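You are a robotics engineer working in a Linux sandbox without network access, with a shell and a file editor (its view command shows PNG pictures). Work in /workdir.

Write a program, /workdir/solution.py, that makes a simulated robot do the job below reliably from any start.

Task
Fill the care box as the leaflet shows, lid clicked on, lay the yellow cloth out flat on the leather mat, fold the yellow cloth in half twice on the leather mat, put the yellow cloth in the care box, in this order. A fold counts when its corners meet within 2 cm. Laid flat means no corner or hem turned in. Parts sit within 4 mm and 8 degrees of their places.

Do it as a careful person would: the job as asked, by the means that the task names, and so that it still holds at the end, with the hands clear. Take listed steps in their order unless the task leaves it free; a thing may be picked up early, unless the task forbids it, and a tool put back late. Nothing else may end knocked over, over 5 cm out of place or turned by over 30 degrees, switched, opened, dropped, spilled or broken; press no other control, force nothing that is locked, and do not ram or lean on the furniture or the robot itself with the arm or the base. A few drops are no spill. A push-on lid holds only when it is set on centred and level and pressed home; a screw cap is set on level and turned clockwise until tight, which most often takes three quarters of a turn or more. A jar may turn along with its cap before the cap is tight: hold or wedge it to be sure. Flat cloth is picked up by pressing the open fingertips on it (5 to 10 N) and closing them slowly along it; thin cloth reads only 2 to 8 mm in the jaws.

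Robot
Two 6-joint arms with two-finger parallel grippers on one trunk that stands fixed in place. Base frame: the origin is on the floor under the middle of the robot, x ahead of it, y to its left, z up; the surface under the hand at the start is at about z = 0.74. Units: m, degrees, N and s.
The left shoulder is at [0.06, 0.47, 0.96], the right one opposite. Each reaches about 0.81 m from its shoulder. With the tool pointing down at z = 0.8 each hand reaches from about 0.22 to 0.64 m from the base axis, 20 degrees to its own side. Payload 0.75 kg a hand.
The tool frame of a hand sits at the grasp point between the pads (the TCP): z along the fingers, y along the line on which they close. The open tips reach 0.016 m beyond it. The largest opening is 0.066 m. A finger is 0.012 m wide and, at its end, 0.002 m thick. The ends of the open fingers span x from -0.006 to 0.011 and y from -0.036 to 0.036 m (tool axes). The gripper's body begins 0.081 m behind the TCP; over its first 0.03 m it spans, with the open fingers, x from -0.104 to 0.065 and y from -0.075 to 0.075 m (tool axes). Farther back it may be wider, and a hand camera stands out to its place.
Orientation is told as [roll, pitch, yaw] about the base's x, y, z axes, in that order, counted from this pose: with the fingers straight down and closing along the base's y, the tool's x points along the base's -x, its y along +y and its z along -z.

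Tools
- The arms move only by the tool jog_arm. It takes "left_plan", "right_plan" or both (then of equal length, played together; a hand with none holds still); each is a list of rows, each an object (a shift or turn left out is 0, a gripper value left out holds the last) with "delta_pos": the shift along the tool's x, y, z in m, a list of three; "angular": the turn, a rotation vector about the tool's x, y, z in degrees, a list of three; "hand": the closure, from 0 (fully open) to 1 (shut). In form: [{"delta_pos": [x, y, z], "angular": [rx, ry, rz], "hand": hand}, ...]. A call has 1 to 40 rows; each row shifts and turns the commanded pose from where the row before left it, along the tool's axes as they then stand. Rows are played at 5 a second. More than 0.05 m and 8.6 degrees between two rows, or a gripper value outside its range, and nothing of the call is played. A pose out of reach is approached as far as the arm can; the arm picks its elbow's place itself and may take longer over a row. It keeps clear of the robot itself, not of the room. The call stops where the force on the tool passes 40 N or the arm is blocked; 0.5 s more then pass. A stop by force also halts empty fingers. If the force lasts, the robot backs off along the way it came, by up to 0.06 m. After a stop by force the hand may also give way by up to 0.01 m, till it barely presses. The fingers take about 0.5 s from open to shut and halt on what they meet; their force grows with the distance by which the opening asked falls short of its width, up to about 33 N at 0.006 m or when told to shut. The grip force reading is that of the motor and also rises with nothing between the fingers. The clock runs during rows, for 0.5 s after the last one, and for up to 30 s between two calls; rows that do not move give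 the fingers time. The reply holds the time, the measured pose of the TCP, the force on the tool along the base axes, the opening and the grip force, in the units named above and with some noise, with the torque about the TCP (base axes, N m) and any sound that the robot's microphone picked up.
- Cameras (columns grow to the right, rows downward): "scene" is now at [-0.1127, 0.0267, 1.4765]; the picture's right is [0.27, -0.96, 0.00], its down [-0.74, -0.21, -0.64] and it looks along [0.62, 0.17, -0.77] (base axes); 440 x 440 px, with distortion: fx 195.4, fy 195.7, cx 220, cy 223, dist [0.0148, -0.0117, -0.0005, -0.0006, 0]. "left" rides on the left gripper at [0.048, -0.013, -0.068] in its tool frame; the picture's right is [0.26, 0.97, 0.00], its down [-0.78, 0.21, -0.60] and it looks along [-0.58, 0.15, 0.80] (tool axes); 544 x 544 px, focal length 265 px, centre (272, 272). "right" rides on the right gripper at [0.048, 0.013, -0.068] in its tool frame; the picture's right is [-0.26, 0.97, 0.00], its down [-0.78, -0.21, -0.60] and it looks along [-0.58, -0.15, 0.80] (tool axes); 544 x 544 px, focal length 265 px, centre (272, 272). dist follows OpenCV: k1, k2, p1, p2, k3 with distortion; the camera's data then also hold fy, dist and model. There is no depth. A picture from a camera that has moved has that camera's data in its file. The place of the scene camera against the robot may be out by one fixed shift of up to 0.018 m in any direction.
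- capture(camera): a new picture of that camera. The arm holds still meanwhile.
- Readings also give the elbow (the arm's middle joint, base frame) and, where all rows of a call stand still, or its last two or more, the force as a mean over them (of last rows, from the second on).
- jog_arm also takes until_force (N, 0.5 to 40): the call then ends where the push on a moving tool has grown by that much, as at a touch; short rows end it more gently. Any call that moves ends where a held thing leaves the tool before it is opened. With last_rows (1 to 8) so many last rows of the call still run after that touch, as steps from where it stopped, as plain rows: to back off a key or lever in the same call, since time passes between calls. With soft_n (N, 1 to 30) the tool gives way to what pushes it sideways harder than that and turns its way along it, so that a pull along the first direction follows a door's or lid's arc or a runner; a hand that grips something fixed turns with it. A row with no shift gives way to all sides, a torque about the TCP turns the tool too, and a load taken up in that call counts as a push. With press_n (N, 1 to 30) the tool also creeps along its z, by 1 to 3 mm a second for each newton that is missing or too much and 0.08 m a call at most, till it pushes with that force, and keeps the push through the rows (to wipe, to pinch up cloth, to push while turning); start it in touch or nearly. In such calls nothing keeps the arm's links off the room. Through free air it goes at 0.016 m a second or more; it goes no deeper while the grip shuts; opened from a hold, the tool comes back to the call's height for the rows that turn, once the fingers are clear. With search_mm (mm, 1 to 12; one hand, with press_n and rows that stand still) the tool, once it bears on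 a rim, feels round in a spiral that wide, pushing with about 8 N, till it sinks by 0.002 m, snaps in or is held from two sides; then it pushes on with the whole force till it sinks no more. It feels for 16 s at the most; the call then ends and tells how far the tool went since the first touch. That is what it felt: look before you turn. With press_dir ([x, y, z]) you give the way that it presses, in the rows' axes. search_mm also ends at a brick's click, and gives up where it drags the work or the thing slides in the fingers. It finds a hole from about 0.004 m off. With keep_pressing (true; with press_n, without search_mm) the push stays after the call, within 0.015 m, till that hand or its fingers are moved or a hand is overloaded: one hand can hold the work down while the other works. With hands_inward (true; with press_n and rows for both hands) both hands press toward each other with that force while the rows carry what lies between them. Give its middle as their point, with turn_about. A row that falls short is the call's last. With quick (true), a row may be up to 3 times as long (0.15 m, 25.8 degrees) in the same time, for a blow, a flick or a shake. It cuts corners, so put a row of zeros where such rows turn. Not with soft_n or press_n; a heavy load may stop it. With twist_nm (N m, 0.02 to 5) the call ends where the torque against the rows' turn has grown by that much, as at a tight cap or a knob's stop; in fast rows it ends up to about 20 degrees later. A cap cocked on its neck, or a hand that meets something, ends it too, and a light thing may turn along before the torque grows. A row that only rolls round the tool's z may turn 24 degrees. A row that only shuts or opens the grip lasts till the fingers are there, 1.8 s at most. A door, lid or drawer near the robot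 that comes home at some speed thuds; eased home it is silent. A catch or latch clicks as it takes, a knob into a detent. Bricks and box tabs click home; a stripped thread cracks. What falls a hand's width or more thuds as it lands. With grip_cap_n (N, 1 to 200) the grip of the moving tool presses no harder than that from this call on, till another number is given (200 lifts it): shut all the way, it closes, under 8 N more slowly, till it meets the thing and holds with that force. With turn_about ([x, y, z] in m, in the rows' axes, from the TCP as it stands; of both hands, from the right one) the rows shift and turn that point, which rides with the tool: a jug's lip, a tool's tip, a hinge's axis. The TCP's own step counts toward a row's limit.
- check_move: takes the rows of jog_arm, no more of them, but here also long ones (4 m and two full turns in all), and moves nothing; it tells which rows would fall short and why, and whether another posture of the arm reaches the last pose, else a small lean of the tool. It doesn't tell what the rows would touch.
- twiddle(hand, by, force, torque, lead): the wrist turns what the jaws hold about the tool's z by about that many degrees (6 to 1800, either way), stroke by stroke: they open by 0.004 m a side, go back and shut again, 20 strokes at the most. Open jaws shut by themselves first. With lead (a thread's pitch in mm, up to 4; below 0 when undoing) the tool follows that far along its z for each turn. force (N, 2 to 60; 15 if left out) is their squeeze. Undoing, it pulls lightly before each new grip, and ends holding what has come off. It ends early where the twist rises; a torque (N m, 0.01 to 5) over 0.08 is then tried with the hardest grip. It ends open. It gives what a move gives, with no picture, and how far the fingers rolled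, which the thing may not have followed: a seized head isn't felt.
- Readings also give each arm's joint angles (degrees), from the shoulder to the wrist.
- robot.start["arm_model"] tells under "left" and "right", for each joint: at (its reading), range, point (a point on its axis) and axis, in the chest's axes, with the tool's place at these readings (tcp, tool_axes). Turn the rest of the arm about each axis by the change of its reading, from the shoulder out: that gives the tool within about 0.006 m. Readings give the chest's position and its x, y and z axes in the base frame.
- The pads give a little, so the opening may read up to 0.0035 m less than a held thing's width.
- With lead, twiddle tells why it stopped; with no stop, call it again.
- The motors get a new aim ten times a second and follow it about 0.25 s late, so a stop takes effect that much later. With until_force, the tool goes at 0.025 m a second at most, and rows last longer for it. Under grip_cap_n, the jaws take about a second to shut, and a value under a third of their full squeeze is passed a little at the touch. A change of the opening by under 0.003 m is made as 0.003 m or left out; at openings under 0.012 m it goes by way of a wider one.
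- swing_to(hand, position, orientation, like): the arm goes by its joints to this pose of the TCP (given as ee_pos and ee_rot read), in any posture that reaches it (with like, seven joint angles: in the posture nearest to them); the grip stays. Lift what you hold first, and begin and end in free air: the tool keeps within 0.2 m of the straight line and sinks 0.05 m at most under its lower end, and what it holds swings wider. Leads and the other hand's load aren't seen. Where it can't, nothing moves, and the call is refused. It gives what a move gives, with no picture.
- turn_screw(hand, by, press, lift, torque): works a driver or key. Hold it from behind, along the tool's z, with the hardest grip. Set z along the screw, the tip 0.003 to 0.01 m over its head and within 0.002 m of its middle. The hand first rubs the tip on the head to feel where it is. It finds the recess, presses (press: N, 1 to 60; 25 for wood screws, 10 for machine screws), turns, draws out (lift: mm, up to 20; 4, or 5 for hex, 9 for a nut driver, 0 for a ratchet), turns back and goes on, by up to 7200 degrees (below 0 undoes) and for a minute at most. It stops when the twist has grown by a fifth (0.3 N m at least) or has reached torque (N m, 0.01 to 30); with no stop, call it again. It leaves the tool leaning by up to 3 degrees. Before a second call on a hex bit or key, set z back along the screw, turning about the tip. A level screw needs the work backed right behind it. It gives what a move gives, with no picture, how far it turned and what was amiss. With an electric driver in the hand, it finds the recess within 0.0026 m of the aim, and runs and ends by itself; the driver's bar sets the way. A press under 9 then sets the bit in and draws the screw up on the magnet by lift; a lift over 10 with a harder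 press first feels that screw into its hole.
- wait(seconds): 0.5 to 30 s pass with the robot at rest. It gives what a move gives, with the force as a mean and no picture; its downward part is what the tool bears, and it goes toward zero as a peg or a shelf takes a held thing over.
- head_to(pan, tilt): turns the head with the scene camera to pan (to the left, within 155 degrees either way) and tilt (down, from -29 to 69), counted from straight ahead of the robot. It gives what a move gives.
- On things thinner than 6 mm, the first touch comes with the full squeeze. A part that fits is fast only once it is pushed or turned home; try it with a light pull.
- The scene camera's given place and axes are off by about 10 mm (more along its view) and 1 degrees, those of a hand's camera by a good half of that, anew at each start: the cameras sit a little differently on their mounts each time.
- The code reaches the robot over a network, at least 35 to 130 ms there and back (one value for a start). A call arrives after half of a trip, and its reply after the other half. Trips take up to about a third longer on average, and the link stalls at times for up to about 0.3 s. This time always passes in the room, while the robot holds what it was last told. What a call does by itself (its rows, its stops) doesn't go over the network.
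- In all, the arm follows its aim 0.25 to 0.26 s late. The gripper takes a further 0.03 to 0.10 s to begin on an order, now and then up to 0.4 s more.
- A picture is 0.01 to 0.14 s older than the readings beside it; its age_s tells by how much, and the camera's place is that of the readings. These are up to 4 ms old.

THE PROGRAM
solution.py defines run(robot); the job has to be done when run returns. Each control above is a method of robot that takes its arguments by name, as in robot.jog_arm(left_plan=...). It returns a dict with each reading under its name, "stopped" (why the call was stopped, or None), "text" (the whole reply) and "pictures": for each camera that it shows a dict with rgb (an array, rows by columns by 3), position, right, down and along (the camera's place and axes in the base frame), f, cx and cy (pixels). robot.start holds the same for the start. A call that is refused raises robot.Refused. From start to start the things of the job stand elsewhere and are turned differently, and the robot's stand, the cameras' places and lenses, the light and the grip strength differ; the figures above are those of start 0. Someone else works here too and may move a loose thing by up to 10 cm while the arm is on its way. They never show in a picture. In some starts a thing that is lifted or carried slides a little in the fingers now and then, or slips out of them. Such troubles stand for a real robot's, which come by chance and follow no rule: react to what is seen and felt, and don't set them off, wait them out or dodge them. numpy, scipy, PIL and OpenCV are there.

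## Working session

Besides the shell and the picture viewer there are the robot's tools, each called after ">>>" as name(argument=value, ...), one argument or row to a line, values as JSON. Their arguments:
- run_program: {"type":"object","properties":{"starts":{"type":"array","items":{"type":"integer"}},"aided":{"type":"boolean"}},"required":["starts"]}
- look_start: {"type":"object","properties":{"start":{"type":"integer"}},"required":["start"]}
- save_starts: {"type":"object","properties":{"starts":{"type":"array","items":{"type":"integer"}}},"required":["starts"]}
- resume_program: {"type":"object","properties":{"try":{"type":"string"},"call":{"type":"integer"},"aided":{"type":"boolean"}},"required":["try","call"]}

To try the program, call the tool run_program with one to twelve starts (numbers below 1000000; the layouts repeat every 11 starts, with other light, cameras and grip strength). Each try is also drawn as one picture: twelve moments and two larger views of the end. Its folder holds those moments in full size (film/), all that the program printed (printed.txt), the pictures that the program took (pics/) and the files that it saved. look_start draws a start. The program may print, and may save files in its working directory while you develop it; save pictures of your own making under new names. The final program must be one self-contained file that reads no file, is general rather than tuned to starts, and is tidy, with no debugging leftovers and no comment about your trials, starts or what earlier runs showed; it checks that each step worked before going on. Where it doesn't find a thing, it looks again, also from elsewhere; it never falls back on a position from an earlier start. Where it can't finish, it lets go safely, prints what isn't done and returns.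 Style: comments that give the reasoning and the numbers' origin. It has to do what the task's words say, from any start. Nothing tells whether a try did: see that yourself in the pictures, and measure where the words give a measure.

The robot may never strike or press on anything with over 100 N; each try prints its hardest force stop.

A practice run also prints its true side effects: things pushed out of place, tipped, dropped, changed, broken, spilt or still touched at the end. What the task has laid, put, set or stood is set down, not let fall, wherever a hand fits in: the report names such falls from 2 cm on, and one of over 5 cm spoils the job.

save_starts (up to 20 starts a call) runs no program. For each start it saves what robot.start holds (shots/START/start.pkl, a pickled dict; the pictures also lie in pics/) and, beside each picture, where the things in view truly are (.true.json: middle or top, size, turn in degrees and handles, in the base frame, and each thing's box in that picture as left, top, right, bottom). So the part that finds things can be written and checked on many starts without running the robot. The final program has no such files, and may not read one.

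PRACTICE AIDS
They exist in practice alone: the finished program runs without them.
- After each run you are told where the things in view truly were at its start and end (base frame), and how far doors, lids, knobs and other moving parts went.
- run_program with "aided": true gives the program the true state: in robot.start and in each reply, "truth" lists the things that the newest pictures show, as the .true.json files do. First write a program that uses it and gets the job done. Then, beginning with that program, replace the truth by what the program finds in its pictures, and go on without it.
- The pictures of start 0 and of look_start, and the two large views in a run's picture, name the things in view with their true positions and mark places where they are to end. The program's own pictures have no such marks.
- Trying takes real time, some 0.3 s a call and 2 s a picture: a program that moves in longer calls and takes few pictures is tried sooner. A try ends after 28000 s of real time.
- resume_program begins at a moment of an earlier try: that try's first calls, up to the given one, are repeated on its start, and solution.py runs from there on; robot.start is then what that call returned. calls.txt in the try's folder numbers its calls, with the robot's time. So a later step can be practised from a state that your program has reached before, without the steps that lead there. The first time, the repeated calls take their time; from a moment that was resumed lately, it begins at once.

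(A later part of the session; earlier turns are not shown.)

```bash
cd /workdir; sed -n 1,420p src/i_cloth.py
```

```text
# ----------------------------------------------------------------------------
# Handling the cloth
# ----------------------------------------------------------------------------
PRESS_REACH = 0.575      # a hand that presses needs some bend left in its arm
LEFT_PINCH_REACH = 0.7
FARTHEST = 0.725         # from the shoulder, along the table; farther off, a hand leans by over 45 degrees
GATHER = 0.044           # the least opening that raises a pleat: narrower, the cloth stays flat
INSIDE = 0.011           # from a hem to the fingers' middle
SLACK = 0.004            # left in the hem between the hands, so that it is not torn out of them
SQUEEZE = 15             # well over the friction of the pressed fingertips


class Cloth:
    """Lays the cloth out, folds it twice and puts it into the box."""

    def __init__(self, body, eyes):
        self.body, self.eyes = body, eyes
        self.z = eyes.mat[2] + 0.001
        # The cloth's place: on the mat's near right part, where both hands reach its sides.
        self.middle = at_height(eyes.mat, self.z) - [0.025, np.clip(eyes.mat[1] - 0.177, 0, 0.035), 0]
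        self.shape = "heap"

    # -- single moves ------------------------------------------------------------
    def carried(self, hand, point, yaw):
        """The most upright pose with the fingertips at a point."""
        return at_tips(point, self.body.arms[hand].leaning(np.asarray(point), yaw))

    def touching(self, hand, point, yaw, least=0.0, level=True):
        """The pose with the fingertips' lowest edge on a point."""
        axes = self.body.arms[hand].leaning(point, yaw, level, least, PRESS_REACH)
        pos, axes = at_tips(point, axes)
        return pos + 0.0045 * np.clip(axes[2, 0] / 0.15, -1, 1) * axes[:, 0], axes

    def come_down(self, hand, pose, opening, within=0.001):
        body = self.body
        if body.travel(hand, *raised(pose, 0.03), opening=opening) or body.move(hand, raised(pose, 0.012), step=0.02):
            raise Miss("the hand's way was blocked")
        body.settle(hand, within=within, tries=3)
        if body.move(hand, raised(pose, 0.001), step=0.01):
            raise Miss("the fingers met something hard")

    def holds(self, hand):
        return 0.0007 < self.body.width(hand) < 0.025

    def seat(self, hand, pose, opening, within, force=7):
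        """Presses the open fingertips on the cloth; again, if the joints give way along their closing line."""
        body, (pos, axes) = self.body, pose
        # Pressing tips the hand away from the shoulder by a degree, which would unload the farther finger.
        aim = at_tips(pos + axes @ PAD, rot(np.radians(0.7) * np.cross(UP, heading(body.arms[hand].outward(pos)))) @ axes)
        for _ in range(3):
            self.come_down(hand, aim, opening)
            body.press(hand, force, [{}] * 5)
            miss = at_height(body.pose(hand)[0] - pose[0], 0)
            if abs(miss @ pose[1][:, 1]) < within:
                break
            aim = aim[0] - miss, aim[1]
        note("   pinch", hand, (1000 * (body.pose(hand)[0] - pose[0])).round(1), round(attitude_parts(pose[1])[1]), _)

    def gather(self, hand, start, end, shift, force, squeeze):
        """Closes the pressed fingers slowly from one opening to another, while the hand shifts."""
        body = self.body
        (pos, axes), steps = body.aim[hand], np.linspace(0, 1, 1 + int(np.ceil((start - end) / 0.0072)))[1:]
        rows = body.rows(hand, [(pos + t * shift, axes) for t in steps])
        for row, t in zip(rows, steps):
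            row["hand"] = 1 - (start + t * (end - start)) / MAX_OPEN
        stopped = body.press(hand, force, rows + [{}], grip_cap_n=squeeze)
        # A pleat that settles reads as a slip, and ends the call before the fingers are shut.
        if not end and (stopped or body.width(hand) > 0.006):
            body.press(hand, force, [{"hand": 1.0}, {}, {}], grip_cap_n=200)
        note("   width", body.width(hand))

    def tipped(self, pose, inward, slope):
        """The pose, rolled so that the outer one of the open fingers is the lower one."""
        return at_tips(pose[0] + pose[1] @ PAD, rot(slope * np.cross(inward, UP)) @ pose[1])

    def pinch(self, hand, pose, within=0.0013, force=7):
        """Raises a pleat of the top layer and grips it."""
        self.seat(hand, pose, GATHER, within, force)
        self.gather(hand, GATHER, 0.0, np.zeros(3), force, SQUEEZE)
        return self.holds(hand)

    def plough(self, edge, inward, step, opening):
        """Grips all layers at an edge; a pinch from above takes only the top one.

        One finger stands still on the cloth and pins its layers.  The other, lower by
        `step`, comes along the mat and ploughs the edge up against it.
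        """
        pose = self.touching("left", at_height(edge, self.z + step / 2) + (opening / 2 - 0.005) * inward,
                             wrap(bearing(inward) + 90, 180))
        self.seat("left", self.tipped(pose, inward, step / opening), opening, 0.0013, 7)
        self.gather("left", opening, 0.0, 0.6 * opening * inward, 7, 200)
        return self.holds("left")

    def give_up_grip(self, hand):
        self.body.shift(hand, 0.035 * UP, step=0.015)
        self.body.set_opening([hand], MAX_OPEN, grip_cap_n=200)

    def rub(self, hand, force, *way, step=0.006):
        """Presses on where the hand stands, and goes on pressing through some poses."""
        body, poses = self.body, []
        body.press(hand, force + 3, [{}] * 4)   # the joints' friction may pass for a lighter touch
        for pose in way:
            poses += body.line(hand, poses[-1] if poses else body.aim[hand], pose, step, turn=6)
        body.press(hand, force, body.rows(hand, poses))

    def carry(self, *way, step=0.02):
        """Moves the hands that hold the cloth through {hand: pose} way points."""
        body, hands = self.body, list(way[0])
        for _ in range(2):                      # a row may fall short at a joint's limit; the rest of the way is tried again
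            if len(hands) == 2:
                body.move_both(*way, step=step)
            else:
                body.move(hands[0], *(goal[hands[0]] for goal in way), step=step)
            if not all(self.holds(hand) for hand in hands):
                raise Miss("the cloth slipped")
            if not (body.state["stopped"] or body.short):
                return
            way = way[np.argmin([norm(goal[hands[0]][0] - body.aim[hands[0]][0]) for goal in way]):]
        raise Miss("the hand's way was blocked")

    def let_go(self, hands, opening, back, rise=0.05):
        """Opens the fingers slowly, draws them out along their length, and rises upright."""
        body, plans = self.body, {}
        body.set_opening(hands, opening, 3)
        for hand in hands:
            start = pos, axes = body.aim[hand]
            out = pos - back * axes[:, 2], axes
            above = self.carried(hand, out[0] + axes @ PAD + rise * UP, attitude_parts(axes)[0])
            plans[hand] = body.rows(hand, body.line(hand, start, out, 0.01) + body.line(hand, out, above, 0.02))
        body.play(plans)
        body.set_opening(hands, MAX_OPEN, grip_cap_n=200)

    def unhand(self, hand, outward):
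        """Lets go of a hem that stands up between leaning fingers.

        The lower finger backs away level, so that the hem slides down its face and is not dragged.
        """
        body = self.body
        pos, axes = body.aim[hand]
        apart = axes[:, 1] * np.sign(axes[:, 1] @ outward)
        body.set_opening([hand], 0.012)         # opening reads as a slip, and would end the next call
        widths = np.linspace(0.012, 0.06, 6)
        rows = body.rows(hand, [(pos + w / 2 * (apart - 2 * apart[2] * UP), axes) for w in widths])
        for row, width in zip(rows, widths):
            row["hand"] = 1 - width / MAX_OPEN
        if body.play({hand: rows + [{}]}):
            body.set_opening([hand], widths[-1], 2)
        body.shift(hand, 0.05 * UP, step=0.015)
        body.set_opening([hand], MAX_OPEN, grip_cap_n=200)

    def smooth(self, sheet):
        """Holds the folded cloth down near its middle corner, and strokes its layers out to the opposite one."""
        body, way = self.body, unit(sheet.ahead + sheet.left)
        start = at_height(sheet.corners[0] + 0.02 * way, self.z + 0.004)
        away = at_height(start - body.arms["right"].shoulder, 0)
        if norm(away) > FARTHEST + 0.003:
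            self.slide(sheet.centre, sheet.centre - (norm(away) - FARTHEST + 0.012) * unit(away), 0)
            return self.smooth(self.look(sheet.centre - 0.02 * sheet.left, 0.28, 0.004))
        corner = start + 0.185 * way
        body.travel("left", *at_tips(corner + 0.08 * UP, attitude(bearing(way))))
        self.come_down("right", self.touching("right", start, bearing(away)), 0.012, within=0.003)
        body.press("right", 10, [{}] * 4)
        note("   pin", (1000 * (body.fingertips("right") - start)).round(), round(attitude_parts(body.aim["right"][1])[1]))
        axes = attitude(bearing(way), 12, bearing(-way))
        self.come_down("left", at_tips(corner - 0.075 * way, axes), 0.03, within=0.002)
        self.rub("left", 2, at_tips(corner + 0.005 * way, axes))
        body.shift("left", 0.04 * UP, step=0.015)
        body.shift("right", 0.04 * UP, step=0.015)
        body.set_opening(HANDS, MAX_OPEN)
        return self.look(sheet.centre, 0.28, 0.004)

    def slide(self, start, end, yaw, turn=0.0):
        """Shifts and turns the folded cloth under the open fingertips: its layers cling to each other."""
        self.come_down("left", at_tips(start + 0.002 * UP, attitude(yaw)), MAX_OPEN, within=0.002)
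        self.rub("left", 4, *(at_tips(start + t * (end - start) + 0.003 * UP, attitude(yaw + t * turn)) for t in (0.5, 1)))
        self.body.shift("left", 0.04 * UP, step=0.015)

    # -- looking -----------------------------------------------------------------
    def rough_look(self, park=True):
        if park:
            self.body.park()
        return Sheet([self.eyes.shoot("scene")], Area((0.22, -0.45), (0.72, 0.68), 0.003), self.z + 0.005)

    def look(self, target, distance, height=0.0):
        """The outline from two sides or more, so that the fingers hide none of it."""
        self.body.park("right")
        views, area = [], Area.around(target, 0.6 * distance, 0.001)
        for count, (nearer, farther, yaw, tilt) in enumerate(((0.1, 1.14, -95, 12), (0, 1, 0, -4), (0, 1.1, -45, 4))):
            view = self.eyes.look("left", target - [nearer * distance, 0, 0], farther * distance, yaw, tilt=tilt)
            views += [view] if view else []
            sheet = Sheet(views, area, self.z + height) if count and views else None
            if sheet and not sheet.hidden:
                break
            if count: note("   hidden")
        if not sheet:
            raise Miss("the cloth is not to be seen")
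        return sheet

    def close_look(self, hand, place):
        """The corner at a place, seen from above by the hand that is to pinch it; failing that, any tip there."""
        found = []
        for turn in (0, -45, 45):
            view = self.eyes.look(hand, place, 0.22, self.body.arms[hand].outward(place) + turn)
            found += seen_corners(view, Area.around(place, 0.12, 0.0007), self.z) if view else []
            found = sorted((corner for corner in found if norm(corner.tip - place) < (0.075 if corner.square else 0.03)),
                           key=lambda corner: (not corner.square, norm(corner.tip - place)))
            if found and found[0].square:
                break
        if not found:
            raise Miss("a corner of the cloth was lost from sight")
        return found[0]

    def corners(self, hand, target):
        """The square corners that lie low, anticlockwise.  A raised fold may look like one, so heights are triangulated."""
        seen, tips = [], []
        for turn in (-75, 0, 75):
            view = self.eyes.look(hand, target, 0.32, self.body.arms[hand].outward(target) + turn)
            seen += [(corner, view) for corner in (seen_corners(view, Area.around(target, 0.27, 0.001), self.z) if view else [])]
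        for first, _ in seen:
            same = [(corner, view) for corner, view in seen if norm(corner.tip - first.tip) < 0.02]
            if len({id(view) for corner, view in same if corner.square}) > 1:
                tip = meeting_point([(view.pos, corner.tip) for corner, view in same])
                if abs(tip[2] - self.z) < 0.009 and all(norm(tip - other) > 0.03 for other in tips):
                    tips.append(at_height(tip, self.z))
        note("   tips", [(1000 * tip[:2]).round().tolist() for tip in tips])
        return sorted(tips, key=lambda tip: bearing(tip - target))

    # -- laying out --------------------------------------------------------------
    def take(self, hand, place, slope=0.0, margin=0.0):
        """Pinches a corner by the hem that is to be the cloth's side.  Returns the hand's yaw against that hem.

        `slope` is the cloth's rise from the corner inwards, and `margin` how far its top layer may be set back.
        """
        arm = self.body.arms[hand]
        for attempt, (deeper, force) in enumerate(((0.0, 9), (0.0, 11), (0.006, 14))):
            corner = self.close_look(hand, place)
            hems = corner.hems[::-1] if hand == "left" else corner.hems
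            if attempt and norm(corner.tip - place) > 0.008:    # it went along with the finger that bore the load
                slope += 0.02 * np.sign((place - corner.tip) @ hems[0])
            place = corner.tip
            note("   take", hand, (1000 * corner.tip[:2]).round().tolist(), corner.square, [round(bearing(h)) for h in hems])
            for along, across in (hems, hems[::-1]):            # by the other hem only if the arm has to
                point = place + (GATHER / 2 + 0.007 + deeper + margin) * along + (INSIDE + 0.003 + deeper) * across
                yaw = bearing(along) + 90 * arm.sign            # this way round, the camera ends on the outside
                pose = self.touching(hand, point, yaw + 180 * (abs(wrap(yaw - arm.outward(point))) > 140))
                yaw, tilt, _ = attitude_parts(pose[1])
                if tilt < 45 and arm.reaches(*pose):
                    if self.pinch(hand, self.tipped(pose, along, slope), within=0.004, force=force):
                        return wrap(yaw - bearing(hems[0]))
                    self.give_up_grip(hand)
                    break
            else:
                break
        raise Miss("a corner of the cloth was not gripped")

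    def bring(self, hand, *way):
        """Carries the cloth through (point, yaw) way points."""
        self.carry(*({hand: self.carried(hand, point, yaw)} for point, yaw in way))

    def take_pair(self, left, right, slope=0.0, margin=0.0):
        """Takes two neighbouring corners as they lie."""
        body = self.body
        body.park("right")
        yaws = {"left": self.take("left", left, slope, margin)}
        tips, axes = body.fingertips("left"), body.aim["left"][1]
        slack = 0.26 - norm(left - right)
        if slack > 0.01:                        # the hem lets this hand go out of the other one's way
            self.carry({"left": at_tips(tips + 0.03 * UP, axes)})
            tips = tips + [0.025, slack, 0.05]
            self.carry({"left": at_tips(tips, body.arms["left"].leaning(tips, attitude_parts(axes)[0], least=30))})
        try:
            return {"right": self.take("right", right, 0.0, margin), **yaws}
        except Miss:
            body.back_off("right")
            self.carry({"left": (body.aim["left"][0] + [0, 0.02, 0.01], body.aim["left"][1])})
            return {"right": self.take("right", right, 0.0, margin), **yaws}

    def draw_out(self, tip):
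        """Trails the cloth onto the mat by one of its tips, which lays other corners open."""
        body = self.body
        hand = "left" if norm((tip - body.arms["left"].shoulder)[:2]) < LEFT_PINCH_REACH else "right"
        body.park()
        self.take(hand, tip)
        tips, yaw = body.fingertips(hand), attitude_parts(body.aim[hand][1])[0]
        if hand == "right":                     # just so far that the left hand reaches it
            way = [tips + 0.04 * UP, at_height([np.clip(tips[0], 0.32, 0.42), min(tips[1] + 0.1, 0.0)], self.z + 0.02)]
        else:
            way = [tips + 0.2 * UP] + [self.middle + shift for shift in ([0.03, -0.14, 0.42], [0.03, -0.2, 0.36], [-0.08, 0.13, 0.025])]
        self.bring(hand, *((point, yaw) for point in way))
        self.let_go([hand], 0.03, 0.0)
        self.shape = "heap"

    def get_pair(self):
        """Gets hold of two neighbouring corners, however the cloth lies."""
        sheet = self.rough_look()
        note("rough", sheet.centre, round(sheet.share, 2), self.shape)
        if self.shape == "strip" and 0.4 < sheet.share < 0.62:         # its open corners are turned to the robot
            self.shape = "sheet"
            sheet = self.turn_to(self.look(sheet.centre, 0.36, 0.001), self.middle, 180, 0)
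            return self.take_pair(sheet.corners[3], sheet.corners[0], margin=np.clip(2 * sheet.sides[::2].max() - 0.29, 0, 0.03))
        for _ in range(4):
            tips = self.corners("right" if sheet.centre[1] < self.middle[1] - 0.16 else "left", sheet.centre)
            # A folded cloth's outline has corners that are none of its own; a heap's or a spread one's has not.
            heaped = self.shape == "heap"
            pairs = [(left, right) for left, right in zip(tips, tips[1:] + tips[:1]) if (heaped or sheet.share > 0.8)
                     and (0.15 if heaped else 0.25) < norm(right - left) < 0.32 and -120 < bearing(right - left) < -10]
            pair = min(pairs, key=lambda pair: pair[0][0] + pair[1][0], default=None)
            if pair and norm((pair[0] - self.body.arms["left"].shoulder)[:2]) < LEFT_PINCH_REACH:
                return self.take_pair(*pair, slope=0.02 * heaped)
            self.draw_out(pair[0] if pair else max(tips or sheet.corners, key=lambda tip: tip[0] + tip[1]))
            sheet = self.rough_look()
        raise Miss("no pair of the cloth's corners was found")

    def spread(self, yaws):
        """Lifts the cloth by two neighbouring corners and lays it on the mat, towards the robot."""
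        body = self.body
        note("   yaws", yaws)
        apart = CLOTH_SIDE - 2 * (INSIDE + 0.002) - SLACK
        edge = self.middle - [CLOTH_SIDE / 2, 0, 0]

        def both(ahead, height, aside=0.0, narrower=0.0):
            return {hand: self.carried(hand, edge + [ahead, aside + side * (apart - narrower) / 2, height], yaws[hand])
                    for hand, side in zip(HANDS, (1, -1))}

        aside = min(np.mean([body.fingertips(hand)[1] for hand in HANDS]) - edge[1], 0)
        self.carry({hand: raised(body.aim[hand], 0.05) for hand in HANDS},
                   both(0.065, 0.26, 0.8 * aside, 0.03), both(0.105, 0.36, 0.45 * aside, 0.01), both(0.245, 0.31), step=0.025)
        self.carry(both(0.29, 0.275), both(0.17, 0.19), both(0.05, 0.1), both(-0.018, 0.055), both(-0.04, 0.02))
        self.shape, lying = "sheet", self.rough_look(park=False).share
        note("   lying", round(lying, 2))
        if lying < 0.25:                        # bunched up under the hands, it would slide off the table
            self.carry(both(0.0, 0.08), both(0.12, 0.04))
            raise Miss("the cloth did not open")
        body.set_opening(HANDS, 0.03, 2)
        body.move_both(both(-0.046, 0.03), both(-0.04, 0.08), step=0.015)
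        body.set_opening(HANDS, MAX_OPEN, grip_cap_n=200)

    def draw_back(self):
        """Draws the cloth to its place by the middle of its far hem."""
        for inside, opening in ((0.012, 0.0), (0.028, MAX_OPEN), (0.028, MAX_OPEN)):
            sheet = self.look(self.middle - [0.02, 0, 0], 0.42)
            start = sheet.edge((sheet.corners[1] + sheet.corners[2]) / 2, sheet.ahead) - inside * sheet.ahead
            end = self.middle + [CLOTH_SIDE / 2 - inside, 0, 0]
            if norm(start - end) < 0.022 or sheet.share < 0.65:
                break
            self.come_down("left", self.touching("left", start, 0, level=opening > 0), opening, within=0.002)
            self.rub("left", 4, raised(self.touching("left", end, 0, level=opening > 0), 0.001))
            self.body.shift("left", 0.03 * UP, step=0.015)
            self.body.set_opening(["left"], MAX_OPEN)
        return sheet

    def stretch(self, sheet, pull=0.007):
        """Pulls the cloth taut from its near left to its far right corner."""
        body, ends = self.body, {}
        now, wanted = unit(sheet.corners[3] - sheet.corners[1]), heading(135)
        for hand, corner, side, inside in (("left", 3, 1, 0.045), ("right", 1, -1, 0.095)):
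            start = sheet.corners[corner] - side * inside * now
            end = self.middle + side * (CLOTH_SIDE / np.sqrt(2) - inside + pull) * wanted
            ends[hand], away = end - start, at_height(start - body.arms[hand].shoulder, 0)
            start = start - max(norm(away) - FARTHEST, 0) * unit(away)
            self.come_down(hand, self.touching(hand, start, bearing(away)), 0.03, within=0.002)
        for hand in HANDS:
            body.press(hand, 7, [{}] * 4)
        body.move_both({hand: (body.aim[hand][0] + ends[hand], body.aim[hand][1]) for hand in HANDS}, step=0.004)
        body.move_both({hand: raised(body.aim[hand], 0.04) for hand in HANDS}, step=0.015)
        body.set_opening(HANDS, MAX_OPEN)
        return self.look(self.middle, 0.42)

    def is_flat(self, sheet):
        """Slight waves make the outline up to 0.015 smaller than the cloth; a turned-in corner takes 0.02 and more off a side."""
        return sheet.is_rectangle(0.288, 0.288, 0.014) and sheet.angles.max() < 120 and sheet.share > 0.93

    def lay_out(self):
        """Works on the cloth, from whatever state, till it lies flat at its place."""
        for _ in range(6):
            try:
                self.spread(self.get_pair())
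                sheet = self.draw_back()
                tell("flat", sheet)
                for _ in range(2 * (sheet.share > 0.85)):
                    sheet = self.stretch(sheet)
                    tell("taut", sheet)
                    if self.is_flat(sheet):
                        return sheet
            except Miss as miss:
                self.recover(miss)
        raise Trouble("the cloth does not lie flat")

    def recover(self, miss):
        """Lowers what the hands still hold of the cloth, and lets go."""
        print(f"{miss}; trying again")
        body, plans = self.body, {}
        for hand in HANDS:
            if self.holds(hand):
                low = self.carried(hand, at_height(body.fingertips(hand), self.z + 0.03), attitude_parts(body.aim[hand][1])[0])
                plans[hand] = body.rows(hand, body.line(hand, body.aim[hand], low, 0.02))
        if plans:
            body.play(plans)
        body.back_off(*HANDS)

    # -- folding -----------------------------------------------------------------
    def side_grips(self, sheet):
        """The middles of the left and right sides, and the way from the right one to the left one."""
        corners = sheet.corners
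        middles = {"right": (corners[0] + corners[1]) / 2, "left": (corners[2] + corners[3]) / 2}
        left = unit(middles["left"] - middles["right"])
        return sheet.edge(middles["left"], left), sheet.edge(middles["right"], -left), left

    def ridge(self, held):
        """Returns the poses in which the hands carry the cloth's middle line, by shift, height and lean.

        `held` are the poses in which they pinched its ends.
        """
        near = np.cross(UP, unit(at_height(held["left"][0] - held["right"][0], 0)))

        def both(nearer, height, lean):
            poses = {}
            for hand, (pos, axes) in held.items():
                arm, tips = self.body.arms[hand], pos + TIP * axes[:, 2] + nearer * near + height * UP
                axes = rot(np.radians(lean) * np.cross(UP, near)) @ axes
```

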